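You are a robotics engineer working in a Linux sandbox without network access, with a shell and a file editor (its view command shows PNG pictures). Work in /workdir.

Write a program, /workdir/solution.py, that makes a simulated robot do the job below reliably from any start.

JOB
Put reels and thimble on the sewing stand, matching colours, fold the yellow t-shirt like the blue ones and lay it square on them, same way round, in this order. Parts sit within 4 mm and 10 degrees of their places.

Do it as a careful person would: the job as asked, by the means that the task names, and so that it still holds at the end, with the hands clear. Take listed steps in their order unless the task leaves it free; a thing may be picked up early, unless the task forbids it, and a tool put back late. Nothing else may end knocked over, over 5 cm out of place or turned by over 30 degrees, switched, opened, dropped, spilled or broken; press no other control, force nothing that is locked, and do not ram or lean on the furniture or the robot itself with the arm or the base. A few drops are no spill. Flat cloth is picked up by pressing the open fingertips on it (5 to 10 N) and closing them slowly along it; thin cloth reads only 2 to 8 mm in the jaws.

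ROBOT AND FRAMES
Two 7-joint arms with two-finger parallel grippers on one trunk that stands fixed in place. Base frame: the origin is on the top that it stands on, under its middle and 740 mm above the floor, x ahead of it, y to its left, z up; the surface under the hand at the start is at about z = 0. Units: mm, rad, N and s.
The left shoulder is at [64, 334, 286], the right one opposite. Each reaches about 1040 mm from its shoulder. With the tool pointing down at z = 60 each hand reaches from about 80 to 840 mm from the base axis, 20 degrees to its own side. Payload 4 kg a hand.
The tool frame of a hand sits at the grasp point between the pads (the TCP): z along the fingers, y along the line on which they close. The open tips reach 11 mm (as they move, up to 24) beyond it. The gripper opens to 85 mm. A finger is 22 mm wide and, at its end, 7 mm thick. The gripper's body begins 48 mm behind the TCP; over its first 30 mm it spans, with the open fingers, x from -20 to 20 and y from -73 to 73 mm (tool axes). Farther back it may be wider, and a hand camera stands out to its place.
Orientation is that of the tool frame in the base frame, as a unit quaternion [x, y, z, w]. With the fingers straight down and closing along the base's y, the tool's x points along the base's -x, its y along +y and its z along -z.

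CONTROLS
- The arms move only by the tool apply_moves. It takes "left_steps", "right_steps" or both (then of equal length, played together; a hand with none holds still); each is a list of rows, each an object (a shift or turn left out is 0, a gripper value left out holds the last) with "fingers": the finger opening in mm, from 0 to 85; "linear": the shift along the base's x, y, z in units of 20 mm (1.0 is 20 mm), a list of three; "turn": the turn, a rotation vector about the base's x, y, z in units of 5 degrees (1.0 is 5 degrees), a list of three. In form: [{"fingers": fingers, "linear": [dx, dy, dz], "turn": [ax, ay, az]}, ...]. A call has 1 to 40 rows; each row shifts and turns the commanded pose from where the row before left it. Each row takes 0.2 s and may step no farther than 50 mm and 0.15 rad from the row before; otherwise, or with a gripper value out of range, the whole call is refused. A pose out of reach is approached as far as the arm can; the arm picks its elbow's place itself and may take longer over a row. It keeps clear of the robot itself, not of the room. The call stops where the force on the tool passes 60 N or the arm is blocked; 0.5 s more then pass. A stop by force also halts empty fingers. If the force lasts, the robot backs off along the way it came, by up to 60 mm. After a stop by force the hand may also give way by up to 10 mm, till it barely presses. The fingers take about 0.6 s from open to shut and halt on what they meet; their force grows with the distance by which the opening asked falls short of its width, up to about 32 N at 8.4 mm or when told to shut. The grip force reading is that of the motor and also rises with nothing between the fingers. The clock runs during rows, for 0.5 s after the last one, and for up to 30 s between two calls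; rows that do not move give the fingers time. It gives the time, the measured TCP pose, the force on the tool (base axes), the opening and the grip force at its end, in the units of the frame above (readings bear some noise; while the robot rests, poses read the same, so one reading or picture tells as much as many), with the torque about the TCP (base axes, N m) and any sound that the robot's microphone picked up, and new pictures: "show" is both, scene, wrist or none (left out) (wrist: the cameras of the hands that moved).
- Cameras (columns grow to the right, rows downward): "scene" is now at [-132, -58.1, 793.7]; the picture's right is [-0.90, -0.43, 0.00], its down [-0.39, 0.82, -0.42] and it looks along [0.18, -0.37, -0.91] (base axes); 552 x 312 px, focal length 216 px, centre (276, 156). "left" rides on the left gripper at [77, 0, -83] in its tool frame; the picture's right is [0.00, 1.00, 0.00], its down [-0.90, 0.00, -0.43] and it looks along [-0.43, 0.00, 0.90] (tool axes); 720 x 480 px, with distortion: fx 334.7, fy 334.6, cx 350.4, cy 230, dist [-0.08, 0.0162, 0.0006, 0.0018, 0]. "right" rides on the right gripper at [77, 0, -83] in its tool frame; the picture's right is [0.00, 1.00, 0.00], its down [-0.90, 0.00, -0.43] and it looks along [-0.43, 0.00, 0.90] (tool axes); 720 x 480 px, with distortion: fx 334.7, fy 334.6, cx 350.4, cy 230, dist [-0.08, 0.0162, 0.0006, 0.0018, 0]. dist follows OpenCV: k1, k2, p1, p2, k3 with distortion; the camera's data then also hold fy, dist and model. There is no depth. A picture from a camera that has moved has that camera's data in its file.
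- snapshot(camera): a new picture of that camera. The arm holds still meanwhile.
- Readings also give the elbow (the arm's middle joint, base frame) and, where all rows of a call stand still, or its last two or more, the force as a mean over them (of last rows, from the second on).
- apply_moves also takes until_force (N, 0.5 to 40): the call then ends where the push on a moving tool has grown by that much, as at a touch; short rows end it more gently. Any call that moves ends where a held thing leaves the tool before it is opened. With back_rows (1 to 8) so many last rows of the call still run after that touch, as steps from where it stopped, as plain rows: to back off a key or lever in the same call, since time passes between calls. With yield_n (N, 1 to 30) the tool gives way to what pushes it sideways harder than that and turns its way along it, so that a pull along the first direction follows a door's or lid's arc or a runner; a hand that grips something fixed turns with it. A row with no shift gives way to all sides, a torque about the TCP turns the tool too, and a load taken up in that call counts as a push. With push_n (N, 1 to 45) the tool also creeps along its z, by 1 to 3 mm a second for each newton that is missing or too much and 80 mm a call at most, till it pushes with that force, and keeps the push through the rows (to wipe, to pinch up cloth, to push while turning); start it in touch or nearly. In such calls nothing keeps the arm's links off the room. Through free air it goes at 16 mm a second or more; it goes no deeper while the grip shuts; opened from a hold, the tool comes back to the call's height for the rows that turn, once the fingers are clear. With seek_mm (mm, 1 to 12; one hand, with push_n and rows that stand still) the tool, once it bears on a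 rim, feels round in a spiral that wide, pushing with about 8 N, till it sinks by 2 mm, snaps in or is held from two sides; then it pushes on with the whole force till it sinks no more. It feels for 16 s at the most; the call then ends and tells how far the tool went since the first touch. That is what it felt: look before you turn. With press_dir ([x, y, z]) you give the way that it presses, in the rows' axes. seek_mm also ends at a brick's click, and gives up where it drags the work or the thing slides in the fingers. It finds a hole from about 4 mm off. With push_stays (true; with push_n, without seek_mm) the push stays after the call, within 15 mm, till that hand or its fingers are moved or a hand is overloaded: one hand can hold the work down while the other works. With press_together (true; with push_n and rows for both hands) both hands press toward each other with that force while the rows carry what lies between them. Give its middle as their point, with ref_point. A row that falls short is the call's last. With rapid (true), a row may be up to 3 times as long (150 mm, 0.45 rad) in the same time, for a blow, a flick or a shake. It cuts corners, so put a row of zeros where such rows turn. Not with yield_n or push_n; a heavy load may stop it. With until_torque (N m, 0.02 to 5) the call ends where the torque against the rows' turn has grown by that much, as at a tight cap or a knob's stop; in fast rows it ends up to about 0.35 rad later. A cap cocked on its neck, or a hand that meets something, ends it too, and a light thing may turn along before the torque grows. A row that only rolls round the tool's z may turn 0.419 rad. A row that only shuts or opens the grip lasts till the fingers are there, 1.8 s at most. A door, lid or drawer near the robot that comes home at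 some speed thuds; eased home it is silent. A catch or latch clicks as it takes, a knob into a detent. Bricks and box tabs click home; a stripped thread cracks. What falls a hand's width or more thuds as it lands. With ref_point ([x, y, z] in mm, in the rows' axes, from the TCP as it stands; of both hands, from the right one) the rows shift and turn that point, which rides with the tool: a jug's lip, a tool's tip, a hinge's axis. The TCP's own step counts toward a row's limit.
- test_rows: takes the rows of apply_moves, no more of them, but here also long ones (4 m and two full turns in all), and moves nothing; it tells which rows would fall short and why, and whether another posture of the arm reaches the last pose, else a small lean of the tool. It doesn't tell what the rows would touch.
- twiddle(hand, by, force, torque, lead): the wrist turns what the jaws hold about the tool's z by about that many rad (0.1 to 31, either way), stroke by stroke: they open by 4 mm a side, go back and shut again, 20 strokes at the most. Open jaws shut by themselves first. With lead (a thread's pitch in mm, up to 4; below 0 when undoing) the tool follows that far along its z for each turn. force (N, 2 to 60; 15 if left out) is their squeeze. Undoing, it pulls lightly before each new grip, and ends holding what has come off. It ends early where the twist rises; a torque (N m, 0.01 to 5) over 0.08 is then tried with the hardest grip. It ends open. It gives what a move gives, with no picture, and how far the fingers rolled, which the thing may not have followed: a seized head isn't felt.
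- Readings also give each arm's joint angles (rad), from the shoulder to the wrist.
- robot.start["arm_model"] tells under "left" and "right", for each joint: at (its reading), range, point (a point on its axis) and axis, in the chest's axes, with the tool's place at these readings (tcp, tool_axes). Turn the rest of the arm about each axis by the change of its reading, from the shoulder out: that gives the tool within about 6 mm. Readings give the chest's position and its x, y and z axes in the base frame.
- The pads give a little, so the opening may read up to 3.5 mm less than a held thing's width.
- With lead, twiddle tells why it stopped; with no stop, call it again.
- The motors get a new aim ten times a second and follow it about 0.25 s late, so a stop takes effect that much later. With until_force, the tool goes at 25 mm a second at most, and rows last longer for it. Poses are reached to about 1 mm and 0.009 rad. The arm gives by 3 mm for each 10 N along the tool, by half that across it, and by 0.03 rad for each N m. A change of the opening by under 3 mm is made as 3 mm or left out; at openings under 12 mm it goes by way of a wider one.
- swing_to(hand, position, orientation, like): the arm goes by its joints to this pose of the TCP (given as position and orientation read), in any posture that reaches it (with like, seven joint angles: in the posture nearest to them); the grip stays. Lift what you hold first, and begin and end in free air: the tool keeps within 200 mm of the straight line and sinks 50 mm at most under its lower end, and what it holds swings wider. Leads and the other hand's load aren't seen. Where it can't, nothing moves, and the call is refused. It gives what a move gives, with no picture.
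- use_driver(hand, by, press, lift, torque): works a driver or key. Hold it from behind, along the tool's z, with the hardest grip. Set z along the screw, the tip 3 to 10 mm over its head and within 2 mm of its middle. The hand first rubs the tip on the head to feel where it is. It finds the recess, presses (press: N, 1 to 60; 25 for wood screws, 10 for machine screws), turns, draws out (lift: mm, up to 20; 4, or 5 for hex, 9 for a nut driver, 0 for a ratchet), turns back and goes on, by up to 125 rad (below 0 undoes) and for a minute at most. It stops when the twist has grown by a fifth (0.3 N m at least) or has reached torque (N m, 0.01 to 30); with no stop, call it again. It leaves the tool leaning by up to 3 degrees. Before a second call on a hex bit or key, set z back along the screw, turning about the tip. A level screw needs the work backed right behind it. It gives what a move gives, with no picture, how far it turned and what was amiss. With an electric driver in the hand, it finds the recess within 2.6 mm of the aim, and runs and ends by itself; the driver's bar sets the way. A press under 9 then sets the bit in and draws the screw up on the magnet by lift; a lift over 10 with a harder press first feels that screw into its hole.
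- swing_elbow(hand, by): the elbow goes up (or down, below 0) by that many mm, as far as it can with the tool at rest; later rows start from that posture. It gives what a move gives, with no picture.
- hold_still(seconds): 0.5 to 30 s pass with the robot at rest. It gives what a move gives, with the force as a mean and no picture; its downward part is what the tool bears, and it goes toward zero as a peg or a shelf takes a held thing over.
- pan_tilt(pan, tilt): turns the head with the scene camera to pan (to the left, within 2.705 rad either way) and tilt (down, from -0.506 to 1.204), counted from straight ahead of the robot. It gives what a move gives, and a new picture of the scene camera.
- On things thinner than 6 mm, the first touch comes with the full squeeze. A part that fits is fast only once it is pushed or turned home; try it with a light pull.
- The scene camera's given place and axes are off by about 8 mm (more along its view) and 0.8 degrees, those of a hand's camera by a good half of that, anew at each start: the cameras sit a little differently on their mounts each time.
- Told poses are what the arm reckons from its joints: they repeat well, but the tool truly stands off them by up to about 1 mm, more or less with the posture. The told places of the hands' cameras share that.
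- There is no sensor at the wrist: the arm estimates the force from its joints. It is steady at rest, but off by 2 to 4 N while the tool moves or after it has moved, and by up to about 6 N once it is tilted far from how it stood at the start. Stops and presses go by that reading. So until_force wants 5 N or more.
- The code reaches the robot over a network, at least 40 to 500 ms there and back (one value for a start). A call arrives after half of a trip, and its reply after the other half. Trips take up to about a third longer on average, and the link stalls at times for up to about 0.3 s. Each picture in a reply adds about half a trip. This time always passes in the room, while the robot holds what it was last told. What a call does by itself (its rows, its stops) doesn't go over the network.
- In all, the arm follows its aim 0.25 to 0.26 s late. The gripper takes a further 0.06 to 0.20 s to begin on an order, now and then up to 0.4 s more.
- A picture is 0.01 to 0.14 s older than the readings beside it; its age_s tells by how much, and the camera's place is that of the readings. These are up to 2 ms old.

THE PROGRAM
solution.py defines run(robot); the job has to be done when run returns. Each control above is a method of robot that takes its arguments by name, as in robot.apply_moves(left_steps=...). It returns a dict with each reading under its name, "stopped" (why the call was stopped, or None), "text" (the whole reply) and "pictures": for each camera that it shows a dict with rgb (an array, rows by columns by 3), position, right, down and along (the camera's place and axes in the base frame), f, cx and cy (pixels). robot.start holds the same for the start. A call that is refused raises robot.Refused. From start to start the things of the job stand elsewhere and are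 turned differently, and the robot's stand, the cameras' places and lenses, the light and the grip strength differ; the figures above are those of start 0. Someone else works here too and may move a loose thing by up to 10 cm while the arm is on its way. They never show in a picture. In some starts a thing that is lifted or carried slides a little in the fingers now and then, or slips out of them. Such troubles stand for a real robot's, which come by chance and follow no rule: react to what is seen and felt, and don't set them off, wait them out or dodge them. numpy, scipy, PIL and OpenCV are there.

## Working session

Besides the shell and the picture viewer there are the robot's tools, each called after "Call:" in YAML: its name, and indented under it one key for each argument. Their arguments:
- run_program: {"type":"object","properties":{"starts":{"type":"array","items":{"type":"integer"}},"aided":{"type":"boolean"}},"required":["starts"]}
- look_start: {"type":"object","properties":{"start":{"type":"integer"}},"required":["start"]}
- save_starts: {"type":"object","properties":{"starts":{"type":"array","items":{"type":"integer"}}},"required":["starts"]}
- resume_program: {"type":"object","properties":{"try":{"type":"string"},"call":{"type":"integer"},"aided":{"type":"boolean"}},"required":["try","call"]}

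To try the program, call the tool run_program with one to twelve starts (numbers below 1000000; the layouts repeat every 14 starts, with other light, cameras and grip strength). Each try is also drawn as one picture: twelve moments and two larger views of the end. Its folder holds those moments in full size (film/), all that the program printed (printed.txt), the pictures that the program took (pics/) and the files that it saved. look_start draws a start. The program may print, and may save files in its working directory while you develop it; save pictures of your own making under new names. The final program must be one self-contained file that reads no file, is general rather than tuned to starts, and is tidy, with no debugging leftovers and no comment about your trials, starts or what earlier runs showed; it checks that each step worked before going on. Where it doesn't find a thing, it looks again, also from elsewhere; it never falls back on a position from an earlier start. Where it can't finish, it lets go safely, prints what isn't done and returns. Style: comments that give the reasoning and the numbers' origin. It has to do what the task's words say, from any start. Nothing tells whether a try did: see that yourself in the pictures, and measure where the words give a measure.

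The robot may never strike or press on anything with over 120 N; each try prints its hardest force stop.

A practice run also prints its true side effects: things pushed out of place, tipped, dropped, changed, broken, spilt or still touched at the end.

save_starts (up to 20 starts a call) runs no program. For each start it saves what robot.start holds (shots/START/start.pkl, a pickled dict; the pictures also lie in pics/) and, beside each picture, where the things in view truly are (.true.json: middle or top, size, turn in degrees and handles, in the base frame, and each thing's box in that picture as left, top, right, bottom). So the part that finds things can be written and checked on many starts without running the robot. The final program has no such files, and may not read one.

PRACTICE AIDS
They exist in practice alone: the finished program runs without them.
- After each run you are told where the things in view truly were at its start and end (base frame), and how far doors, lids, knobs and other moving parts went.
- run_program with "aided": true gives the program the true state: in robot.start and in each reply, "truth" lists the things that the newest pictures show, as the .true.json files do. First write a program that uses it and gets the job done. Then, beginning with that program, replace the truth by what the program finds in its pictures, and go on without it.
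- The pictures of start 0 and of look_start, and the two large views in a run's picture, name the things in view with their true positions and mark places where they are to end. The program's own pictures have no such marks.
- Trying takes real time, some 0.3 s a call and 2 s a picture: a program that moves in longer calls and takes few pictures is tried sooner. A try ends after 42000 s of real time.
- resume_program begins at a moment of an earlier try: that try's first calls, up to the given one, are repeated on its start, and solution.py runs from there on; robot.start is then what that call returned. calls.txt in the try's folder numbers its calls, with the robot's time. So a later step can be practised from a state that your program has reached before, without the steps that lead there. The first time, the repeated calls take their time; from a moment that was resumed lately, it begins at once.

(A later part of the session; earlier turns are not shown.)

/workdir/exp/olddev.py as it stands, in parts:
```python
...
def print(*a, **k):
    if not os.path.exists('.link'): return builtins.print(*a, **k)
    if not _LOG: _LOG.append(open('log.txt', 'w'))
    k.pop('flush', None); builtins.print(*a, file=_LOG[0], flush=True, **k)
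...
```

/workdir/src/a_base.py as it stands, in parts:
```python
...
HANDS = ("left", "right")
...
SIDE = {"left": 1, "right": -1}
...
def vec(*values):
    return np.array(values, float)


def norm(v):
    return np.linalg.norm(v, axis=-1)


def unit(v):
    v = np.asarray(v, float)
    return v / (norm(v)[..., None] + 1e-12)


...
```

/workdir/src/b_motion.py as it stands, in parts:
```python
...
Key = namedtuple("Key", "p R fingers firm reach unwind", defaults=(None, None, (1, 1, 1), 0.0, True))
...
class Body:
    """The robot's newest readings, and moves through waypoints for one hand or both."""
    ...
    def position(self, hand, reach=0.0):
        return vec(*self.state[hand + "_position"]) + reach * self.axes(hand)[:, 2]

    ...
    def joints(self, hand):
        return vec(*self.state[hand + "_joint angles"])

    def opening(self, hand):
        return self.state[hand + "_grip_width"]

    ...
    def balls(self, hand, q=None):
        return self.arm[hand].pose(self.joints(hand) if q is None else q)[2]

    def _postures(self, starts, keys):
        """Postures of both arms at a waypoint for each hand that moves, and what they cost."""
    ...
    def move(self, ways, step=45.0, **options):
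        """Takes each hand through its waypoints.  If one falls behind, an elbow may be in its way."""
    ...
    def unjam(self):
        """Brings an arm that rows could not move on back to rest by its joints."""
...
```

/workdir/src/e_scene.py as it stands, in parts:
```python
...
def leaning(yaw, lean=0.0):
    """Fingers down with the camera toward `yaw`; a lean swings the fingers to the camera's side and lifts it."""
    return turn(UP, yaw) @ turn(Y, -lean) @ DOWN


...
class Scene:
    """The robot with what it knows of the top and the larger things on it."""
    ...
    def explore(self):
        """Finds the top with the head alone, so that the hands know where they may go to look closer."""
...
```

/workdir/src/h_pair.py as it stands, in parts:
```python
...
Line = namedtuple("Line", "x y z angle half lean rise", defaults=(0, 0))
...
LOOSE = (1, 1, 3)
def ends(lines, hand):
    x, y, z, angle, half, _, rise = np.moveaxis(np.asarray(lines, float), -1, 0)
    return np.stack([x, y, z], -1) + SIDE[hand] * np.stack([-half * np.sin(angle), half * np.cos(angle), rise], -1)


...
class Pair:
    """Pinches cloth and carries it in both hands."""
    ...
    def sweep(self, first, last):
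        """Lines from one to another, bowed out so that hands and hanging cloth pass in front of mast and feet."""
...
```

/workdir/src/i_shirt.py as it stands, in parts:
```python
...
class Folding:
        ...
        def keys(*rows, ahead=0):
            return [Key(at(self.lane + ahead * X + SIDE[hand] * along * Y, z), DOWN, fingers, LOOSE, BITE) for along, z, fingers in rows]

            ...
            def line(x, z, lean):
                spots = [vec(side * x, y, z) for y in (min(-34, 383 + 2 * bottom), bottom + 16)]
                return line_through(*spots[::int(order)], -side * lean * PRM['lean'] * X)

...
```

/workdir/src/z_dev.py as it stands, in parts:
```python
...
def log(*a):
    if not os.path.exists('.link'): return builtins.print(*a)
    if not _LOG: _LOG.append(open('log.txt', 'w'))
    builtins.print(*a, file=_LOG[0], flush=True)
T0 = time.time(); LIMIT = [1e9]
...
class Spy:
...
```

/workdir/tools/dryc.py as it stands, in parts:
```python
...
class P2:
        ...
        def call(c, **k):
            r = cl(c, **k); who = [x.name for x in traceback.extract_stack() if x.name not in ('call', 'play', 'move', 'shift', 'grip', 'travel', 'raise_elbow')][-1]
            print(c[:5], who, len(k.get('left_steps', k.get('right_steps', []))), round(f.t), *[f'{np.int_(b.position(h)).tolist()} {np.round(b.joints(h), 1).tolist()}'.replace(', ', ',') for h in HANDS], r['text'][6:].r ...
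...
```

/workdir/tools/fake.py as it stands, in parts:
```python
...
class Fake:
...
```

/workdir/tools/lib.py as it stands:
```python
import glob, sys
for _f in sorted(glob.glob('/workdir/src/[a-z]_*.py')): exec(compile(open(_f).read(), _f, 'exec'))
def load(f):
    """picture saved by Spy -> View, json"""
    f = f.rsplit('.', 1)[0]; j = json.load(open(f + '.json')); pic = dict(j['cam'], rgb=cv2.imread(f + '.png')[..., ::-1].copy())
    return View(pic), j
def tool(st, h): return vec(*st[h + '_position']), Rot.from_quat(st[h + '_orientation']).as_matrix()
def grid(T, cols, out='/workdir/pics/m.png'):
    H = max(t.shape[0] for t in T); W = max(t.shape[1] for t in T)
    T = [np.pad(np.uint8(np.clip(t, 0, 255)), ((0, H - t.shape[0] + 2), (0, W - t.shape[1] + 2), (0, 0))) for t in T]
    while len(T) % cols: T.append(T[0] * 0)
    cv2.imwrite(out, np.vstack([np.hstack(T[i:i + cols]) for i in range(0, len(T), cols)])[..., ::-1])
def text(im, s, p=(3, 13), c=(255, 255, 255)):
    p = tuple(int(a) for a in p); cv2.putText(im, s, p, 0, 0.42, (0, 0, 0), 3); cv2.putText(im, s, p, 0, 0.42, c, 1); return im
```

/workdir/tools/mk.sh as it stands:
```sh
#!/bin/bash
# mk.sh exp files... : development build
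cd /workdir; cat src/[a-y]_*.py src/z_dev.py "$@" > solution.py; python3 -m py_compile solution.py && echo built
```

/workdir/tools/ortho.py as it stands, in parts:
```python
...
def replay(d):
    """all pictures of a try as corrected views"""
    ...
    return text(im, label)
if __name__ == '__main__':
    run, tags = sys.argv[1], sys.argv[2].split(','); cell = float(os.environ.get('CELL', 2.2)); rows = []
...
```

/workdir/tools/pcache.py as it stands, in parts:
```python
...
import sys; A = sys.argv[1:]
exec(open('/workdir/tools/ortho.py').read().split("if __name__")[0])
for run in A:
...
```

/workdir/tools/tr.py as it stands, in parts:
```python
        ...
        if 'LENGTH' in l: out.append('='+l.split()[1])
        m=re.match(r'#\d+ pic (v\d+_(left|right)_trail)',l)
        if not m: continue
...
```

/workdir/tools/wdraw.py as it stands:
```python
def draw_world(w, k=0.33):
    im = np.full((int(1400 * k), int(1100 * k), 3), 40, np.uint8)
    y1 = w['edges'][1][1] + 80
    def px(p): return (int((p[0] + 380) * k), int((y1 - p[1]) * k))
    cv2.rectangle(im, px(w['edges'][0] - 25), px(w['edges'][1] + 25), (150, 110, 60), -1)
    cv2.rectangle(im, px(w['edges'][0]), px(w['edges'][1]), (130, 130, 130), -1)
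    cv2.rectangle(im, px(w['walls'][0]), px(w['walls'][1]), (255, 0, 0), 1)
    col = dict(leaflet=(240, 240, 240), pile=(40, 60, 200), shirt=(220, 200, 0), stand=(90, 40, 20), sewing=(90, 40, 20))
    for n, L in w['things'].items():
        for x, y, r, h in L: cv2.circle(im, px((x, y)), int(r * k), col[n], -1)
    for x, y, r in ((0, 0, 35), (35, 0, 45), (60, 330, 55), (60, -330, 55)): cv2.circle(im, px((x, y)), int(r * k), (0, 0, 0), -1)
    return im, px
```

```bash
cd /workdir && cat > /tmp/g.py <<'E'
exec(open('/workdir/tools/ortho.py').read().split("if __name__")[0])
import re
b=replay('/workdir/runs/022_start19')[0][4].body
for f in sorted(glob.glob('/workdir/runs/02[012]_start*/log.txt')):
    for l in open(f):
        if 'would meet' in l:
            Q=re.findall(r'q(\[[^]]*\])',l)
            if len(Q)<2: continue
            B=[b.balls(h,vec(*eval(q))) for h,q in zip(HANDS,Q)]; r=b.arm['left'].radius
            D=norm(B[0][:,None]-B[1])-r-r[:,None]; i,j=np.unravel_index(D.argmin(),D.shape)
            print(f.split('/')[-2],l.split()[:2],round(D.min()),i,j,B[0][i],B[1][j],re.findall(r'would meet [^;]*; short by [^)]*',l)[0])
E
python3 /tmp/g.py; grep -h -o "TROUBLE.*" runs/02[012]_start*/log.txt | sed -E 's/row [0-9]+//; s/left|right//; s/the (red|white|blue|green|thimble) part/the part/' | cut -c1-80 | sort | uniq -c | sort -rn
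```

```text
021_start25 ['#118', 'trail'] -16 13 3 [ 211.7 -428.3  642.6] [ 163.8 -462.3  671.7] would meet the other arm; short by 5.0 mm and 0.017 rad
021_start25 ['#120', 'trail'] 11 13 3 [ 215.6 -417.6  609.4] [ 163.8 -462.3  671.7] would meet the other arm; short by 2.0 mm and 0.07 rad
022_start19 ['#201', 'lay'] -2 6 6 [247.2  27.7 539.4] [233.9 -65.5 532. ] would meet the other arm; short by 10.0 mm and 0.14 rad
022_start19 ['#204', 'lay'] 9 6 6 [242.4  24.2 540. ] [258.8 -78.8 528. ] would meet the other arm; short by 10.0 mm and 0.14 rad
022_start38 ['#240', 'lay'] 3 6 6 [220.8  13.9 539.3] [292.2 -51.8 520.1] would meet the other arm; short by 9.0 mm and 0.14 rad
022_start38 ['#243', 'lay'] -34 6 6 [220.8  13.9 539.3] [257.6 -33.7 524.9] would meet the other arm; short by 4.0 mm and 0.052 rad
     14 TROUBLE stopped in  ( hand): the held thing left the tool; the commanded pose is
      9 TROUBLE the part is not where it was
      5 TROUBLE the  hand did not get where it should
      4 TROUBLE the fingers shut on nothing
      4 TROUBLE the  elbow went up on the far side of its shoulder
      2 TROUBLE there is no free way for the  hand
      1 TROUBLE the stand is not where it was
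      1 TROUBLE the part is not to be seen
```

```bash
cd /workdir && time python3 tools/dryc.py 5:0 10:0 11:0 8:0 7:0 2>&1 | cut -c1-400; python3 - <<'E'
import cv2
im=cv2.imread('/workdir/pics/m.png'); print(im.shape)
E
```

```text
5:0  out 10;  grab 38;  spread 63;  flatten 90;  halve 112;  finish 167;  out 185; cpu 35
10:0  out 14;  grab 42;  spread 67;  flatten 96;  halve 119;  finish 166  ARMS -2 9/11;  out 193; cpu 45
11:0  out 4;  grab 29;  spread 55;  flatten 81  ROOM -17 r13@124,-553,86;  halve 102;  finish 163  JUMP 0.7;  out 171; cpu 24
8:0  out 3;  grab 25;  spread 49;  flatten 74;  halve 96;  finish 157  JUMP 0.7;  out 163; cpu 24
7:0  out 4;  grab 32;  spread 56;  flatten 92;  halve 114;  finish 161;  out 166; cpu 52
(464, 1525, 3)
real	3m1.043s
user	2m55.590s
sys	0m1.322s
```

View /workdir/pics/m.png

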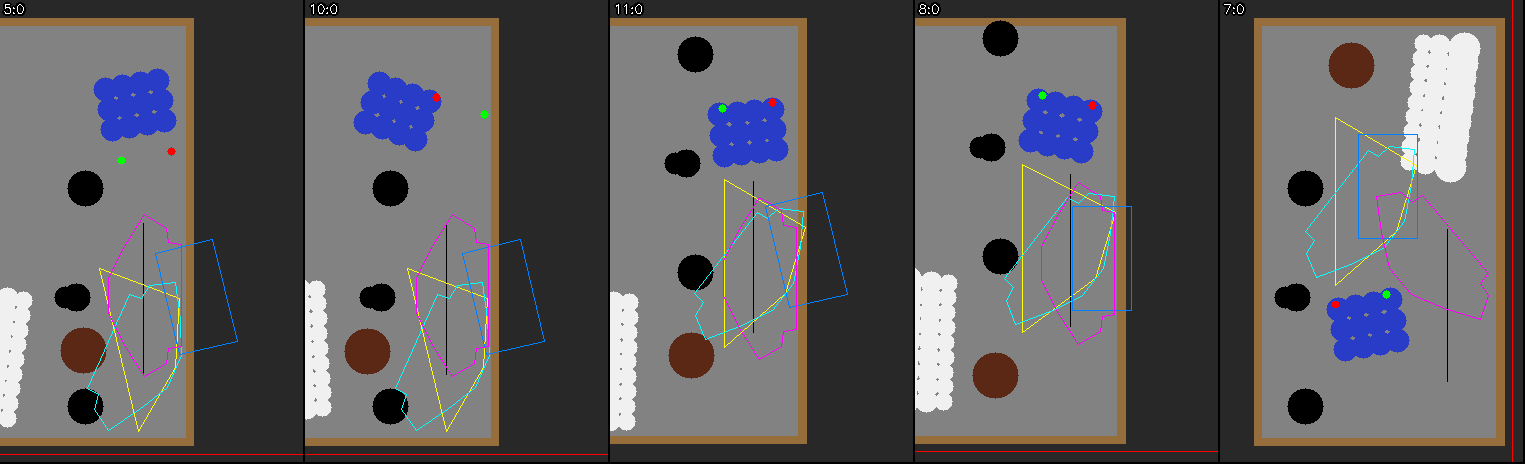

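```bash
cd /workdir && cat > /tmp/g.py <<'E'
exec(open('/workdir/tools/lib.py').read()); exec(open('/workdir/tools/fake.py').read())
W = pickle.load(open('/workdir/tools/worlds.pkl', 'rb')); w=W[5]; f=Fake(5)
sc = Scene.__new__(Scene); b = sc.body = Body(f); sc.table=None
b.room.low, b.room.high = w['walls']; b.room.things = dict(w['things']); b.room.things.pop('shirt'); f.room=b.room
P=Pair(sc); P.yaws={'left':1.57,'right':1.57}
b.move(P.keys([Line(400,0,330,0,150),Line(224,-58,250,0,131)]))
r=b.arm['left'].radius
for x in (39,140):
  b.move(P.keys([Line(224,-58,250,0,131)]))
  rows=b.rows(P.keys(P.sweep(P.line(),Line(x,0,243,0,131))))
  for i in range(len(rows['left'])):
    b.call('apply_moves',left_steps=rows['left'][i:i+1],right_steps=rows['right'][i:i+1])
    B=[b.balls(h) for h in HANDS]; D=norm(B[0][:,None]-B[1])-r-r[:,None]; i,j=np.unravel_index(D.argmin(),D.shape)
    print(b.position('left'),b.position('right'),round(D.min()),i,j,B[0][i],B[1][j],b.joints('left'),b.joints('right'))
E
python3 /tmp/g.py; grep -h "would meet" runs/0*/log.txt | wc -l
```

```text
[215.3  77.5 263.1] [ 228.5 -191.5  259.5] 170 6 2 [ 73.6 -16.8 521.6] [ 157.8 -262.5  577.8] [ 1.   0.3 -0.7  1.9  0.6  1.4  2.7] [ 0.7  0.4  1.2  2.3 -0.7  1.7 -2.7]
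[214.1  86.7 261.5] [ 227.  -182.3  258. ] 176 6 2 [ 65.1 -15.8 512.7] [ 156.4 -263.4  578.5] [ 1.   0.3 -0.7  2.   0.6  1.5  2.7] [ 0.7  0.3  1.3  2.3 -0.7  1.6 -2.7]
[213.7  91.4 260.9] [ 225.7 -177.7  257.5] 177 11 17 [157.8  16.1 350.6] [ 223.9 -171.6  252.6] [ 1.   0.3 -0.7  2.   0.6  1.5  2.7] [ 0.7  0.3  1.3  2.4 -0.7  1.6 -2.8]
[213.2  96.1 260.2] [ 224.5 -173.1  256.9] 175 11 17 [157.1  19.6 348.9] [ 223.1 -167.   252. ] [ 1.   0.3 -0.7  2.   0.6  1.5  2.7] [ 0.7  0.3  1.3  2.4 -0.8  1.6 -2.8]
[208.9  96.8 260.1] [ 221.3 -172.4  256.4] 175 11 17 [152.3  20.2 348.4] [ 219.4 -166.2  251.7] [ 1.   0.3 -0.7  2.   0.6  1.5  2.7] [ 0.7  0.3  1.3  2.4 -0.7  1.6 -2.7]
[204.5  97.5 260. ] [ 218.1 -171.6  256. ] 176 11 17 [147.5  20.8 347.9] [ 215.6 -165.5  251.4] [ 1.   0.3 -0.7  2.   0.6  1.5  2.7] [ 0.6  0.4  1.2  2.4 -0.7  1.7 -2.6]
[200.1  98.2 259.9] [ 214.6 -170.2  256.3] 175 11 17 [142.7  21.6 347.5] [ 211.7 -164.4  251.5] [ 1.   0.3 -0.7  2.   0.6  1.5  2.7] [ 0.7  0.4  1.2  2.3 -0.7  1.6 -2.5]
[195.8  99.  259.8] [ 211.  -168.8  256.5] 175 11 17 [137.9  22.4 347.2] [ 207.8 -163.4  251.6] [ 1.1  0.3 -0.7  2.   0.6  1.5  2.6] [ 0.7  0.4  1.1  2.3 -0.7  1.6 -2.5]
[191.4  99.7 259.7] [ 207.4 -167.5  256.6] 175 11 17 [133.   23.3 346.9] [ 203.8 -162.3  251.7] [ 1.1  0.3 -0.7  2.   0.6  1.5  2.6] [ 0.7  0.3  1.1  2.3 -0.7  1.6 -2.5]
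[187.  100.5 259.6] [ 203.7 -166.2  256.7] 173 11 13 [128.2  24.1 346.6] [ 239.8 -171.5  322.1] [ 1.1  0.3 -0.7  2.   0.6  1.5  2.6] [ 0.8  0.3  1.1  2.3 -0.7  1.6 -2.4]
[182.7 101.2 259.5] [ 200.  -164.8  256.7] 170 11 13 [123.3  25.1 346.3] [ 234.2 -168.1  323.2] [ 1.1  0.3 -0.7  2.   0.6  1.5  2.6] [ 0.8  0.3  1.   2.2 -0.6  1.6 -2.3]
[178.3 102.  259.4] [ 196.3 -163.4  256.7] 167 11 13 [118.4  26.  346. ] [ 228.3 -164.9  324.4] [ 1.1  0.3 -0.7  2.   0.6  1.5  2.6] [ 0.8  0.4  1.   2.2 -0.6  1.6 -2.3]
[173.9 102.7 259.3] [ 192.5 -162.   256.7] 165 11 13 [113.6  27.  345.8] [ 222.3 -162.3  325.4] [ 1.1  0.3 -0.7  2.   0.6  1.5  2.6] [ 0.8  0.4  0.9  2.2 -0.6  1.6 -2.2]
[169.5 103.5 259.2] [ 188.7 -160.6  256.6] 163 11 13 [108.7  28.  345.5] [ 216.2 -160.   326.3] [ 1.1  0.3 -0.7  2.   0.6  1.5  2.5] [ 0.8  0.4  0.9  2.2 -0.6  1.6 -2.2]
[165.3 104.2 259.2] [ 184.8 -159.1  256.6] 161 11 13 [105.   28.5 345.7] [ 210.2 -158.2  327.1] [ 1.1  0.3 -0.7  2.   0.6  1.5  2.5] [ 0.8  0.4  0.9  2.1 -0.6  1.6 -2.1]
[161.  104.9 259.1] [ 180.9 -157.5  256.6] 159 11 13 [101.4  28.9 345.9] [ 204.1 -156.7  327.8] [ 1.1  0.3 -0.7  2.   0.6  1.5  2.5] [ 0.8  0.4  0.8  2.1 -0.6  1.7 -2. ]
[156.9 105.4 259.2] [ 176.8 -156.   256.6] 156 11 13 [ 98.9  28.9 346.5] [ 198.2 -155.7  328.4] [ 1.1  0.3 -0.7  2.   0.6  1.5  2.5] [ 0.9  0.4  0.8  2.1 -0.5  1.7 -2. ]
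[152.7 106.  259.2] [ 172.8 -154.5  256.6] 154 11 13 [ 96.4  28.8 347. ] [ 192.4 -154.8  328.9] [ 1.1  0.3 -0.7  2.   0.5  1.5  2.5] [ 0.9  0.4  0.8  2.1 -0.5  1.7 -1.9]
[148.5 106.6 259.2] [ 168.6 -152.9  256.6] 152 11 13 [ 93.8  28.8 347.5] [ 186.9 -154.4  329.2] [ 1.1  0.3 -0.7  2.   0.5  1.5  2.5] [ 0.9  0.4  0.7  2.1 -0.5  1.7 -1.8]
[144.4 107.2 259.2] [ 164.4 -151.4  256.6] 151 11 13 [ 91.2  28.9 348. ] [ 181.6 -154.1  329.4] [ 1.1  0.3 -0.7  2.   0.5  1.5  2.5] [ 0.9  0.4  0.7  2.  -0.5  1.6 -1.8]
[140.2 107.8 259.3] [ 160.  -149.8  256.6] 150 11 13 [ 88.7  28.9 348.5] [ 176.6 -154.1  329.5] [ 1.1  0.3 -0.7  2.   0.5  1.5  2.5] [ 0.9  0.4  0.7  2.  -0.5  1.6 -1.7]
[136.1 108.4 259.3] [ 155.7 -148.3  256.6] 149 11 13 [ 86.1  29.  349. ] [ 171.9 -154.1  329.5] [ 1.1  0.3 -0.8  2.   0.5  1.5  2.5] [ 1.   0.4  0.6  2.  -0.4  1.6 -1.6]
[131.9 109.  259.3] [ 151.2 -146.8  256.7] 148 11 11 [ 83.4  29.2 349.4] [ 236.7 -111.5  347.8] [ 1.1  0.3 -0.8  2.   0.5  1.5  2.5] [ 1.   0.4  0.6  2.  -0.4  1.6 -1.6]
[127.8 109.6 259.3] [ 146.8 -145.3  256.7] 139 11 11 [ 80.8  29.3 349.8] [ 227.2 -105.1  350.3] [ 1.1  0.3 -0.8  2.   0.5  1.5  2.5] [ 1.   0.3  0.5  2.  -0.4  1.6 -1.5]
[123.6 110.3 259.3] [ 142.2 -143.8  256.7] 130 11 11 [ 78.2  29.5 350.2] [217.4 -99.4 352.7] [ 1.1  0.3 -0.8  2.   0.5  1.5  2.5] [ 1.   0.3  0.5  2.  -0.4  1.6 -1.4]
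[119.5 110.9 259.3] [ 137.6 -142.4  256.8] 121 11 11 [ 75.7  29.7 350.6] [207.3 -94.4 355.3] [ 1.1  0.3 -0.8  2.   0.4  1.5  2.5] [ 1.   0.3  0.5  2.  -0.4  1.6 -1.4]
[115.3 111.5 259.3] [ 132.9 -141.   256.8] 113 11 11 [ 73.1  29.8 351. ] [197.1 -90.2 357.6] [ 1.1  0.3 -0.8  1.9  0.4  1.5  2.5] [ 1.1  0.3  0.4  2.  -0.4  1.6 -1.3]
[111.2 112.1 259.3] [ 128.2 -139.6  256.9] 105 11 11 [ 70.5  30.  351.3] [186.6 -86.8 360.1] [ 1.1  0.3 -0.8  1.9  0.4  1.6  2.5] [ 1.1  0.3  0.4  2.  -0.3  1.6 -1.2]
[107.  112.7 259.3] [ 123.4 -138.3  257. ] 98 11 11 [ 68.   30.2 351.6] [176.3 -84.  362.4] [ 1.1  0.3 -0.8  1.9  0.4  1.6  2.5] [ 1.1  0.3  0.4  2.  -0.3  1.6 -1.2]
[102.9 113.3 259.3] [ 118.7 -137.   257. ] 91 11 11 [ 65.4  30.5 351.9] [165.9 -82.  364.7] [ 1.1  0.3 -0.8  1.9  0.4  1.6  2.5] [ 1.1  0.3  0.3  1.9 -0.3  1.6 -1.1]
[ 98.7 113.9 259.3] [ 113.8 -135.8  257.1] 86 11 11 [ 62.8  30.7 352.2] [155.8 -80.7 366.9] [ 1.1  0.3 -0.8  1.9  0.4  1.6  2.5] [ 1.1  0.3  0.3  1.9 -0.3  1.6 -1. ]
[ 94.6 114.6 259.3] [ 108.9 -134.6  257.2] 81 11 11 [ 60.3  31.  352.5] [145.7 -80.  369.1] [ 1.1  0.3 -0.8  1.9  0.4  1.6  2.5] [ 1.2  0.3  0.3  1.9 -0.3  1.6 -1. ]
[ 90.5 115.1 259.3] [ 104.  -133.5  257.3] 76 11 11 [ 58.1  30.6 352.3] [136.  -79.8 371. ] [ 1.1  0.3 -0.8  1.9  0.3  1.6  2.6] [ 1.2  0.3  0.2  1.9 -0.2  1.6 -0.9]
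[ 86.4 115.6 259.2] [  99.1 -132.4  257.4] 73 11 11 [ 55.9  30.2 352.1] [126.5 -80.3 373. ] [ 1.1  0.3 -0.8  1.9  0.3  1.6  2.6] [ 1.2  0.3  0.2  1.9 -0.2  1.6 -0.9]
[ 82.2 116.3 259.2] [  94.1 -131.4  257.5] 71 11 11 [ 53.1  30.7 352.4] [117.4 -81.1 374.8] [ 1.1  0.3 -0.8  1.9  0.3  1.6  2.5] [ 1.2  0.3  0.2  1.9 -0.2  1.6 -0.8]
[ 78.  117.  259.2] [  89.1 -130.4  257.6] 68 11 8 [ 50.2  31.3 352.6] [153.4 -57.7 391. ] [ 1.1  0.3 -0.8  1.9  0.3  1.6  2.5] [ 1.3  0.3  0.1  1.9 -0.2  1.6 -0.7]
[ 73.9 117.6 259.2] [  84.2 -129.6  257.7] 60 11 8 [ 47.6  31.5 352.6] [142.2 -54.8 392.8] [ 1.1  0.3 -0.8  1.9  0.3  1.6  2.5] [ 1.3  0.3  0.1  1.9 -0.2  1.6 -0.7]
[ 69.8 118.2 259.1] [  79.2 -128.7  257.8] 53 11 8 [ 45.1  31.6 352.7] [130.9 -52.7 394.8] [ 1.1  0.3 -0.8  1.9  0.3  1.6  2.5] [ 1.3  0.2  0.1  1.9 -0.2  1.5 -0.6]
[ 65.7 118.8 259.1] [  74.2 -128.1  257.9] 47 8 8 [ 27.   44.8 401.4] [120.3 -52.2 397. ] [ 1.1  0.3 -0.8  1.9  0.3  1.6  2.5] [ 1.3  0.2  0.   1.9 -0.1  1.5 -0.5]
[ 61.6 119.3 259. ] [  69.3 -127.4  258. ] 37 11 10 [ 40.6  31.5 352.3] [124.   -2.3 368.6] [ 1.1  0.3 -0.8  1.9  0.3  1.6  2.5] [ 1.3  0.2  0.   1.9 -0.1  1.5 -0.4]
[ 53.4 120.7 259. ] [  61.4 -126.4  257.8] 38 11 10 [ 36.   32.8 352.9] [119.2  -3.1 368.9] [ 1.1  0.3 -0.8  1.9  0.2  1.5  2.6] [ 1.3  0.2  0.   1.9 -0.2  1.5 -0.3]
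[ 49.5 122.2 258.6] [  58.4 -125.9  257.8] 41 11 10 [ 17.5  40.5 354.3] [102.7   1.9 370. ] [ 1.2  0.3 -0.8  1.9  0.3  1.5  2.5] [ 1.3  0.2 -0.   1.9 -0.1  1.5 -0.3]
[ 45.5 123.7 258.1] [  55.4 -125.3  257.9] 44 11 10 [ -0.7  49.2 353.9] [ 85.7   5.4 371.3] [ 1.3  0.3 -0.8  2.   0.4  1.5  2.3] [ 1.4  0.2 -0.1  1.9 -0.1  1.5 -0.3]
[ 41.6 125.1 257.7] [  52.4 -124.7  257.9] 49 11 10 [-18.4  58.7 351.7] [ 68.5   7.3 372.7] [ 1.4  0.3 -0.8  2.   0.4  1.6  2.2] [ 1.4  0.2 -0.1  1.9 -0.1  1.5 -0.2]
[ 37.7 126.6 257.3] [  49.4 -124.2  257.9] 55 11 10 [-35.2  68.9 347.8] [ 51.2   7.6 374.1] [ 1.6  0.3 -0.8  2.   0.5  1.6  2.1] [ 1.4  0.2 -0.1  1.9 -0.1  1.5 -0.2]
[ 33.4 127.5 257.2] [  44.4 -123.6  258. ] 48 11 10 [-39.8  70.4 348. ] [ 33.6   5.5 376.6] [ 1.6  0.3 -0.9  2.   0.5  1.6  2.1] [ 1.4  0.2 -0.1  1.9 -0.   1.5 -0.1]
[ 29.  128.3 257.2] [  39.5 -123.1  258. ] 44 11 10 [-44.4  72.  348.2] [ 16.4   2.  379.3] [ 1.6  0.3 -0.9  2.   0.5  1.6  2. ] [ 1.5  0.2 -0.2  1.9 -0.   1.5 -0. ]
[187.7  86.7 261.4] [ 201.2 -163.7  262.7] 63 11 15 [130.3  12.6 351.1] [224.8 -54.2 315.9] [1.9 0.2 0.3 2.  0.5 1.4 2.9] [ 0.9  0.2  0.1  1.9 -0.   1.5  0.7]
[160.1 105.3 259. ] [ 172.2 -143.6  260.3] 51 11 15 [105.5  26.2 346.3] [190.9 -31.8 310.4] [1.9 0.2 0.2 2.  0.4 1.4 2.9] [ 1.   0.2  0.   1.9 -0.   1.5  0.6]
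[132.7 123.9 256.6] [ 143.3 -124.1  258.1] 38 8 10 [ 61.9  55.3 388.9] [148.6  -5.5 387.7] [1.9 0.2 0.2 2.  0.3 1.4 2.9] [ 1.1  0.2 -0.   1.9 -0.   1.5  0.4]
146
```

```bash
cd /workdir && cat > exp/g1.py <<'E'

def run(robot):
    sc = Scene(Spy(robot)); b = sc.body; sc.explore()
    rng = np.random.default_rng(int(os.getcwd().split('start')[-1])); r = b.arm['left'].radius; out = []
    def D(qs=None):
        B = [b.balls(h, None if qs is None else qs[h]) for h in HANDS]; G = norm(B[0][:, None] - B[1]) - r - r[:, None]; i, j = np.unravel_index(G.argmin(), G.shape); return G.min(), i, j, unit(B[1][j] - B[0][i])
    while time.time() - T0 < 330:
        try:
            b.unjam()
            for _ in range(40):
                line = Line(rng.uniform(150, 450), rng.uniform(-330, 250), rng.uniform(170, 380), rng.uniform(-1.5, 1.5) * (rng.random() < .6), rng.uniform(80, 170))
                keys = {h: Key(ends(line, h), Rot.from_rotvec(rng.normal(0, .25, 3)).as_matrix() @ leaning(rng.uniform(-2.5, 2.5)), float(rng.choice([0, 0, 85])), LOOSE) for h in HANDS}
                qs, c = b._postures({h: b.joints(h) for h in HANDS}, keys)
                if c < 1.0 and 55 < D(qs)[0] < 110: break
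            b.ARM_GAP = 60; b.move(keys); b.ARM_GAP = 38
            for k in range(3):
                g, i, j, u = D(); h = HANDS[rng.integers(2)]
                rep = b.call('apply_moves', **{h + '_steps': [{'linear': (SIDE[h] * u * 3 / 20).tolist()}] * int(np.clip((g + 6) / 3, 3, 40))})
                if 'would meet' in rep['text'] or rep['stopped']: break
            out.append(dict(q={h: b.joints(h).tolist() for h in HANDS}, w=[b.opening(h) for h in HANDS], text=rep['text'], stopped=rep['stopped'], hand=h)); log('   GAP', D()[:3])
            b.call('apply_moves', **{h + '_steps': [{'linear': (-SIDE[h] * u).tolist()}] * 3})
        except Trouble as e: log('   TROUBLE', e)
    json.dump(out, open('guard.json', 'w')); print(len(out))
E
tools/mk.sh exp/g1.py
```

```text
built
```

Call:
run_program:
  starts: [1,2,3,4,6,9]
  aided: true

```text
start 1: the program ran to its end; ended at 472 s after 154 calls; force stops 0; side effects: none; picture: runs/023_start1/film.png
truly, at the start (base frame, mm): sewing stand middle [282.0, -581.0, 31.0], turned -64.0 degrees; green thread reel middle [447.0, -422.0, 19.0], turned 62.0 degrees; blue thread reel middle [315.0, -786.0, 19.0], turned 93.0 degrees; red thread reel middle [443.0, -778.0, 19.0], turned 87.0 degrees; white thread reel middle [356.0, -716.0, 19.0], turned -21.0 degrees; brass thimble middle [478.0, -621.0, 12.0], turned 67.0 degrees; yellow t-shirt middle [345.0, -308.0, 33.0], its own corners (two of the hem, then the upper outer ends) [[338.0, -374.0, 2.0], [358.0, -347.0, 1.0], [329.0, -235.0, 1.0], [368.0, -388.0, 1.0]], the middle of its top edge [308.0, -351.0, 30.0], 21% lying open; folded blue t-shirt middle [317.0, 47.0, 31.0], turned 82.0 degrees; leaflet middle [-80.0, -657.0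, 133.0], turned 88.0 degrees; folded blue t-shirt middle [319.0, 61.0, 10.0], turned 80.0 degrees
truly, at the end (base frame, mm): sewing stand middle [282.0, -581.0, 31.0], turned -64.0 degrees; blue thread reel middle [315.0, -786.0, 19.0], turned 93.0 degrees; red thread reel middle [443.0, -778.0, 19.0], turned 87.0 degrees; white thread reel middle [356.0, -716.0, 19.0], turned -21.0 degrees; brass thimble middle [478.0, -621.0, 12.0], turned 67.0 degrees; yellow t-shirt middle [345.0, -308.0, 33.0], its own corners (two of the hem, then the upper outer ends) [[338.0, -374.0, 2.0], [358.0, -347.0, 1.0], [329.0, -235.0, 1.0], [368.0, -388.0, 1.0]], the middle of its top edge [308.0, -351.0, 30.0], 21% lying open; folded blue t-shirt middle [317.0, 47.0, 31.0], turned 82.0 degrees; folded blue t-shirt middle [319.0, 61.0, 10.0], turned 80.0 degrees
20

start 2: the program ran to its end; ended at 420 s after 147 calls; force stops 0; side effects: none; picture: runs/023_start2/film.png
truly, at the start (base frame, mm): sewing stand middle [153.0, -624.0, 31.0], turned 89.0 degrees; green thread reel middle [256.0, -412.0, 19.0], turned -67.0 degrees; blue thread reel middle [310.0, -438.0, 19.0], turned -79.0 degrees; red thread reel middle [265.0, -666.0, 19.0], turned 176.0 degrees; white thread reel middle [407.0, -468.0, 19.0], turned -24.0 degrees; brass thimble middle [314.0, -604.0, 12.0], turned 59.0 degrees; yellow t-shirt middle [270.0, -225.0, 33.0], its own corners (two of the hem, then the upper outer ends) [[281.0, -291.0, 2.0], [293.0, -260.0, 1.0], [236.0, -159.0, 1.0], [314.0, -296.0, 1.0]], the middle of its top edge [246.0, -276.0, 30.0], 21% lying open; leaflet middle [-61.0, -624.0, 133.0], turned 98.0 degrees; folded blue t-shirt middle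 [282.0, 69.0, 31.0], turned 105.0 degrees; folded blue t-shirt middle [279.0, 71.0, 10.0], turned 102.0 degrees
truly, at the end (base frame, mm): sewing stand middle [153.0, -624.0, 31.0], turned 89.0 degrees; green thread reel middle [256.0, -412.0, 19.0], turned -67.0 degrees; blue thread reel middle [310.0, -438.0, 19.0], turned -79.0 degrees; white thread reel middle [407.0, -468.0, 19.0], turned -24.0 degrees; brass thimble middle [314.0, -604.0, 12.0], turned 59.0 degrees; yellow t-shirt middle [270.0, -225.0, 33.0], its own corners (two of the hem, then the upper outer ends) [[281.0, -291.0, 2.0], [293.0, -260.0, 1.0], [236.0, -159.0, 1.0], [314.0, -296.0, 1.0]], the middle of its top edge [246.0, -276.0, 30.0], 21% lying open; folded blue t-shirt middle [282.0, 69.0, 31.0], turned 105.0 degrees; folded blue t-shirt middle [279.0, 71.0, 10.0], turned 102.0 degrees
20

start 3: the program ran to its end; ended at 372 s after 128 calls; force stops 0; side effects: none; picture: runs/023_start3/film.png
truly, at the start (base frame, mm): sewing stand middle [186.0, -593.0, 31.0], turned 161.0 degrees; green thread reel middle [411.0, -551.0, 19.0], turned -38.0 degrees; blue thread reel middle [420.0, -492.0, 19.0], turned -7.0 degrees; red thread reel middle [402.0, -640.0, 19.0], turned 117.0 degrees; white thread reel middle [457.0, -701.0, 19.0], turned -160.0 degrees; brass thimble middle [238.0, -359.0, 12.0], turned 71.0 degrees; yellow t-shirt middle [249.0, -243.0, 33.0], its own corners (two of the hem, then the upper outer ends) [[267.0, -307.0, 2.0], [275.0, -275.0, 1.0], [208.0, -181.0, 1.0], [300.0, -309.0, 1.0]], the middle of its top edge [230.0, -296.0, 30.0], 21% lying open; leaflet middle [-73.0, -654.0, 133.0], turned 88.0 degrees; folded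 blue t-shirt middle [231.0, -18.0, 31.0], turned 84.0 degrees; folded blue t-shirt middle [234.0, -4.0, 10.0], turned 81.0 degrees
truly, at the end (base frame, mm): sewing stand middle [186.0, -593.0, 31.0], turned 161.0 degrees; green thread reel middle [411.0, -551.0, 19.0], turned -38.0 degrees; blue thread reel middle [420.0, -492.0, 19.0], turned -7.0 degrees; red thread reel middle [402.0, -640.0, 19.0], turned 117.0 degrees; brass thimble middle [238.0, -359.0, 12.0], turned 71.0 degrees; yellow t-shirt middle [249.0, -243.0, 32.0], its own corners (two of the hem, then the upper outer ends) [[267.0, -307.0, 2.0], [275.0, -275.0, 1.0], [208.0, -181.0, 1.0], [300.0, -309.0, 1.0]], the middle of its top edge [227.0, -299.0, 23.0], 21% lying open; folded blue t-shirt middle [231.0, -18.0, 31.0], turned 84.0 degrees; folded blue t-shirt middle [234.0, -4.0, 10.0], turned 81.0 degrees
19

start 4: the program ran to its end; ended at 421 s after 146 calls; force stops 0; side effects: none; picture: runs/023_start4/film.png
truly, at the start (base frame, mm): sewing stand middle [262.0, -586.0, 31.0], turned 39.0 degrees; green thread reel middle [428.0, -780.0, 19.0], turned -75.0 degrees; blue thread reel middle [462.0, -573.0, 19.0], turned -153.0 degrees; red thread reel middle [416.0, -446.0, 19.0], turned -2.0 degrees; white thread reel middle [402.0, -691.0, 19.0], turned 153.0 degrees; brass thimble middle [469.0, -623.0, 12.0], turned -167.0 degrees; yellow t-shirt middle [242.0, -334.0, 33.0], its own corners (two of the hem, then the upper outer ends) [[264.0, -397.0, 2.0], [270.0, -364.0, 1.0], [197.0, -275.0, 1.0], [297.0, -397.0, 1.0]], the middle of its top edge [227.0, -388.0, 30.0], 21% lying open; folded blue t-shirt middle [256.0, -22.0, 31.0],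 turned 75.0 degrees; folded blue t-shirt middle [260.0, -13.0, 10.0], turned 73.0 degrees
truly, at the end (base frame, mm): red thread reel middle [416.0, -446.0, 19.0], turned -2.0 degrees; yellow t-shirt middle [242.0, -334.0, 33.0], its own corners (two of the hem, then the upper outer ends) [[264.0, -397.0, 2.0], [270.0, -364.0, 1.0], [197.0, -275.0, 1.0], [297.0, -397.0, 1.0]], the middle of its top edge [227.0, -388.0, 30.0], 21% lying open; folded blue t-shirt middle [256.0, -22.0, 31.0], turned 75.0 degrees; folded blue t-shirt middle [260.0, -13.0, 10.0], turned 73.0 degrees
21

start 6: the program ran to its end; ended at 448 s after 151 calls; force stops 0; side effects: none; picture: runs/023_start6/film.png
truly, at the start (base frame, mm): sewing stand middle [286.0, -639.0, 31.0], turned -7.0 degrees; green thread reel middle [304.0, -800.0, 19.0], turned 168.0 degrees; blue thread reel middle [405.0, -803.0, 19.0], turned 98.0 degrees; red thread reel middle [409.0, -597.0, 19.0], turned 83.0 degrees; white thread reel middle [456.0, -529.0, 19.0], turned -166.0 degrees; brass thimble middle [423.0, -656.0, 12.0], turned 15.0 degrees; yellow t-shirt middle [310.0, -330.0, 33.0], its own corners (two of the hem, then the upper outer ends) [[323.0, -395.0, 2.0], [333.0, -363.0, 1.0], [273.0, -265.0, 1.0], [356.0, -399.0, 1.0]], the middle of its top edge [287.0, -381.0, 30.0], 21% lying open; leaflet middle [-24.0, -612.0, 133.0], turned 81.0 degrees; folded blue t-shirt middle [247.0, 104.0, 31.0], turned 57.0 degrees; folded blue t-shirt middle [255.0, 106.0, 10.0], turned 55.0 degrees
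truly, at the end (base frame, mm): sewing stand middle [286.0, -639.0, 31.0], turned -7.0 degrees; green thread reel middle [304.0, -800.0, 19.0], turned 168.0 degrees; blue thread reel middle [405.0, -803.0, 19.0], turned 98.0 degrees; yellow t-shirt middle [310.0, -330.0, 33.0], its own corners (two of the hem, then the upper outer ends) [[323.0, -395.0, 2.0], [333.0, -363.0, 1.0], [273.0, -265.0, 1.0], [356.0, -399.0, 1.0]], the middle of its top edge [287.0, -381.0, 30.0], 21% lying open; folded blue t-shirt middle [247.0, 104.0, 31.0], turned 57.0 degrees; folded blue t-shirt middle [255.0, 106.0, 10.0], turned 55.0 degrees
21

start 9: the program ran to its end; ended at 462 s after 162 calls; force stops 0; side effects: none; picture: runs/023_start9/film.png
truly, at the start (base frame, mm): sewing stand middle [121.0, -562.0, 31.0], turned 94.0 degrees; green thread reel middle [297.0, -531.0, 19.0], turned 175.0 degrees; blue thread reel middle [355.0, -482.0, 19.0], turned 116.0 degrees; red thread reel middle [406.0, -682.0, 19.0], turned 169.0 degrees; white thread reel middle [397.0, -800.0, 19.0], turned 21.0 degrees; brass thimble middle [485.0, -548.0, 12.0], turned -42.0 degrees; yellow t-shirt middle [354.0, -326.0, 33.0], its own corners (two of the hem, then the upper outer ends) [[364.0, -392.0, 2.0], [376.0, -361.0, 1.0], [321.0, -260.0, 1.0], [397.0, -398.0, 1.0]], the middle of its top edge [329.0, -377.0, 31.0], 21% lying open; leaflet middle [-82.0, -668.0, 133.0], turned 90.0 degrees; folded blue t-shirt middle [330.0, -2.0, 31.0], turned 69.0 degrees; folded blue t-shirt middle [336.0, 1.0, 10.0], turned 66.0 degrees
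truly, at the end (base frame, mm): sewing stand middle [121.0, -562.0, 31.0], turned 94.0 degrees; green thread reel middle [297.0, -531.0, 19.0], turned 175.0 degrees; blue thread reel middle [355.0, -482.0, 19.0], turned 116.0 degrees; red thread reel middle [406.0, -682.0, 19.0], turned 169.0 degrees; white thread reel middle [397.0, -800.0, 19.0], turned 21.0 degrees; brass thimble middle [485.0, -548.0, 12.0], turned -42.0 degrees; yellow t-shirt middle [354.0, -326.0, 33.0], its own corners (two of the hem, then the upper outer ends) [[364.0, -392.0, 2.0], [376.0, -361.0, 1.0], [321.0, -260.0, 1.0], [397.0, -398.0, 1.0]], the middle of its top edge [329.0, -377.0, 31.0], 21% lying open; folded blue t-shirt middle [330.0, -2.0, 31.0], turned 69.0 degrees; folded blue t-shirt middle [336.0, 1.0, 10.0], turned 66.0 degrees
22
```

```bash
cd /workdir && cat > /tmp/g.py <<'E'
exec(open('/workdir/tools/ortho.py').read().split("if __name__")[0])
import re
b=replay('/workdir/runs/022_start19')[0][4].body; r=b.arm['left'].radius; S=[]
for f in sorted(glob.glob('/workdir/runs/023_start*/guard.json')):
    for o in json.load(open(f)):
        B=[b.balls(h,vec(*o['q'][h])) for h in HANDS]; D=norm(B[0][:,None]-B[1]); G=D-r-r[:,None]; i,j=np.unravel_index(G.argmin(),G.shape)
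        m=re.findall(r'would meet ([^;]*);',o['text'])
        S.append((G.min(),i,j,m[0] if m else '-',o['w'],D,o))
S.sort(key=lambda s:-s[0])
print(' '.join(f"{s[0]:.0f}:{min(s[1:3])}/{max(s[1:3])}{'' if 'other' in s[3] else '('+s[3]+')'}" for s in S))
pickle.dump(S,open('/tmp/S.pkl','wb'))
E
python3 /tmp/g.py; grep -h TROUBLE runs/023*/log.txt | sort | uniq -c
```

```text
50:5/6(-) 49:0/15(-) 29:3/6(-) 24:3/6(-) 22:4/6 20:6/6(-) 17:4/6(-) 16:3/6 16:4/6(-) 14:6/6 11:4/6 11:4/6(-) 10:6/7 9:4/6 9:6/6 9:4/6(-) 9:4/6 7:4/6(-) 5:0/14(-) 5:11/13 3:4/6 3:6/6 3:6/6 2:8/9(-) 2:6/6 1:13/14 1:3/6 1:11/13(-) 0:13/14(-) -2:5/6(-) -2:5/6 -2:6/6 -3:13/14 -3:6/6 -4:15/15(-) -4:6/6 -4:6/6 -4:11/15(-) -5:10/10(-) -5:6/6 -5:0/11(-) -5:1/9(-) -5:1/15(-) -5:6/7 -6:6/6 -6:14/15(-) -6:14/15(-) -6:13/15(-) -6:9/11(-) -6:9/10(-) -6:11/11(-) -7:11/13(-) -8:2/6(-) -8:13/13(-) -8:5/6(-) -8:13/14(-) -8:5/6 -8:10/10(-) -9:11/13(-) -9:14/14(-) -9:14/14(-) -9:13/15(-) -10:10/11(-) -10:6/8 -11:1/6(-) -11:2/6(-) -11:10/11(-) -11:11/11(-) -12:10/11(-) -12:6/7(-) -12:6/11 -13:8/9(-) -14:0/7(-) -14:14/15(-) -14:0/15(-) -14:9/11(-) -14:15/15(-) -15:7/15 -15:11/15(-) -15:13/14(-) -15:11/13(-) -15:0/14(-) -15:9/9(-) -15:13/15(-) -16:14/15(-) -16:14/15(-) -16:10/15(-) -16:14/15(-) -17:14/15(-) -17:2/6(-) -18:14/15(-) -18:13/15(-) -18:11/13(-) -18:11/11(-) -18:13/15(-) -19:13/15(-) -19:9/15(-) -19:15/15(-) -19:6/10(-) -19:14/15(-) -19:11/14(-) -20:11/15(-) -20:11/15(-) -20:11/14(-) -20:11/15(-) -20:6/15(-) -21:15/15(-) -21:11/15(-) -21:13/15(-) -21:14/15(-) -21:11/15(-) -21:15/15(-) -21:14/15(-) -22:15/15(-) -22:9/13(-) -22:11/15(-) -22:10/11(-) -22:15/15(-) -22:9/15(-) -23:11/15(-) -23:13/15(-) -24:11/15(-) -25:15/15(-)
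      2    TROUBLE the right elbow went up on the far side of its shoulder
```

```bash
cd /workdir && cat > /tmp/g.py <<'E'
exec(open('/workdir/tools/lib.py').read()); exec(open('/workdir/tools/fake.py').read())
W = pickle.load(open('/workdir/tools/worlds.pkl', 'rb')); w=W[5]; f=Fake(5)
sc = Scene.__new__(Scene); b = sc.body = Body(f); sc.table=None
b.room.low, b.room.high = w['walls']; b.room.things = dict(w['things']); b.room.things.pop('shirt'); f.room=b.room
P=Pair(sc); P.yaws={'left':1.57,'right':1.57}
r=b.arm['left'].radius
for x in (39,113):
  f.q={'left':vec(1.1,0.22,0.1,1.8,-0.0,1.4,-2.6),'right':vec(0.1,0.3,-0.7,1.9,0.1,1.5,0.7)}; b.call('hold_still')
  b.move(P.keys([Line(224,-58,250,0,131)]))
  rows=b.rows(P.keys(P.sweep(P.line(),Line(x,0,243,0,131))))
  for i in range(len(rows['left'])):
    b.call('apply_moves',left_steps=rows['left'][i:i+1],right_steps=rows['right'][i:i+1])
    B=[b.balls(h) for h in HANDS]; D=norm(B[0][:,None]-B[1])-r-r[:,None]; i,j=np.unravel_index(D.argmin(),D.shape)
    print(np.int_(b.position('left')),np.int_(b.position('right')),round(D.min()),i,j,np.int_(B[0][6]),np.int_(B[1][6]),b.joints('left'),b.joints('right'))
  print()
E
python3 /tmp/g.py
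```

```text
[226  84 264] [ 228 -170  263] 38 6 6 [295  36 562] [335 -89 542] [ 1.   0.2  0.1  1.8 -0.1  1.4 -2.4] [ 0.2  0.3 -0.7  1.8  0.1  1.5  0.6]
[226 100 262] [ 226 -154  262] 38 6 6 [324  68 554] [314 -64 544] [ 0.9  0.2  0.2  1.8 -0.2  1.4 -2.3] [ 0.2  0.3 -0.7  1.8  0.1  1.5  0.6]
[191 105 261] [ 187 -147  261] 32 6 6 [315  70 542] [239 -32 543] [ 0.9  0.2  0.1  1.9 -0.2  1.4 -2.3] [ 0.4  0.3 -0.8  1.9  0.2  1.5  0.4]
[157 111 259] [ 151 -141  260] 38 11 9 [313  81 525] [209 -11 535] [ 0.9  0.2  0.1  1.9 -0.3  1.5 -2.3] [ 0.5  0.3 -0.8  1.9  0.1  1.5  0.2]
[121 117 258] [ 113 -134  259] 38 11 9 [299  83 509] [141  14 528] [ 0.9  0.2  0.1  2.  -0.4  1.5 -2.4] [ 0.7  0.3 -0.8  1.9  0.2  1.5 -0. ]
[103 120 257] [  94 -131  258] 45 11 9 [289  84 502] [108  19 528] [ 0.9  0.2  0.1  2.  -0.4  1.5 -2.5] [ 0.8  0.3 -0.8  1.9  0.2  1.5 -0.1]
[ 86 123 256] [  75 -128  258] 54 11 9 [279  86 495] [ 75  25 527] [ 0.9  0.2  0.1  2.1 -0.4  1.5 -2.5] [ 0.9  0.3 -0.8  1.9  0.2  1.5 -0.2]
[ 73 124 256] [  62 -126  258] 58 11 9 [268  78 493] [ 55  24 528] [ 1.   0.2  0.1  2.1 -0.4  1.5 -2.7] [ 0.9  0.3 -0.9  1.9  0.2  1.5 -0.3]
[ 61 125 256] [  50 -124  258] 54 14 15 [256  70 490] [ 35  24 528] [ 1.   0.2  0.1  2.1 -0.4  1.5 -2.8] [ 1.   0.3 -0.9  1.9  0.2  1.5 -0.4]
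[ 49 127 255] [  37 -122  257] 49 14 15 [246  63 486] [ 15  24 529] [ 1.1  0.2  0.1  2.1 -0.4  1.5 -2.9] [ 1.   0.3 -0.9  1.9  0.2  1.5 -0.4]

[221  82 264] [ 227 -169  263] 39 6 6 [231  -3 561] [339 -81 537] [ 1.2  0.2  0.1  1.8  0.1  1.4 -2.6] [ 0.2  0.3 -0.7  1.8  0.1  1.5  0.6]
[217  95 262] [ 223 -155  261] 38 11 15 [197 -13 551] [325 -73 542] [ 1.2  0.2  0.1  1.8  0.2  1.4 -2.7] [ 0.2  0.3 -0.7  1.8  0.1  1.5  0.6]
[201 100 261] [ 207 -150  261] 38 11 15 [207  -9 551] [323 -74 537] [ 1.2  0.2  0.1  1.8  0.1  1.4 -2.7] [ 0.2  0.3 -0.7  1.9  0.   1.5  0.5]
[184 105 261] [ 190 -146  260] 37 11 15 [202  -3 550] [318 -70 531] [ 1.2  0.2  0.1  1.9  0.1  1.4 -2.7] [ 0.2  0.3 -0.7  1.9  0.   1.5  0.5]
[177 109 261] [ 182 -143  259] 36 6 6 [225  17 552] [322 -67 524] [ 1.1  0.2  0.1  1.9 -0.   1.4 -2.6] [ 0.2  0.3 -0.7  1.9 -0.   1.5  0.5]
[169 112 260] [ 174 -141  258] 39 6 6 [248  40 551] [326 -64 517] [ 1.1  0.2  0.1  1.9 -0.1  1.4 -2.5] [ 0.2  0.4 -0.7  1.9 -0.   1.5  0.4]
[162 115 260] [ 164 -139  258] 30 6 6 [269  52 543] [308 -66 523] [ 1.   0.2  0.1  1.9 -0.2  1.4 -2.5] [ 0.2  0.3 -0.7  1.9 -0.   1.5  0.5]
[155 118 259] [ 155 -136  258] 37 6 6 [290  64 532] [291 -68 528] [ 1.   0.2  0.1  1.9 -0.2  1.5 -2.4] [ 0.2  0.3 -0.8  1.9 -0.1  1.5  0.5]
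[150 119 258] [ 148 -134  259] 24 6 6 [291  64 528] [255 -50 536] [ 1.   0.2  0.1  1.9 -0.2  1.5 -2.4] [ 0.3  0.3 -0.8  1.9 -0.   1.5  0.4]
[144 121 258] [ 140 -131  259] 26 6 6 [291  64 525] [219 -32 541] [ 1.   0.2  0.1  1.9 -0.3  1.5 -2.4] [ 0.4  0.2 -0.8  1.9  0.   1.5  0.3]
[138 122 258] [ 133 -129  259] 37 11 9 [292  65 521] [181 -15 542] [ 1.   0.2  0.1  1.9 -0.3  1.5 -2.4] [ 0.5  0.2 -0.8  1.9  0.1  1.5  0.1]
[122 128 257] [ 114 -123  258] 38 11 9 [301  86 506] [134  21 530] [ 0.9  0.2  0.2  2.  -0.3  1.5 -2.3] [ 0.7  0.3 -0.8  1.9  0.2  1.5 -0.1]
```

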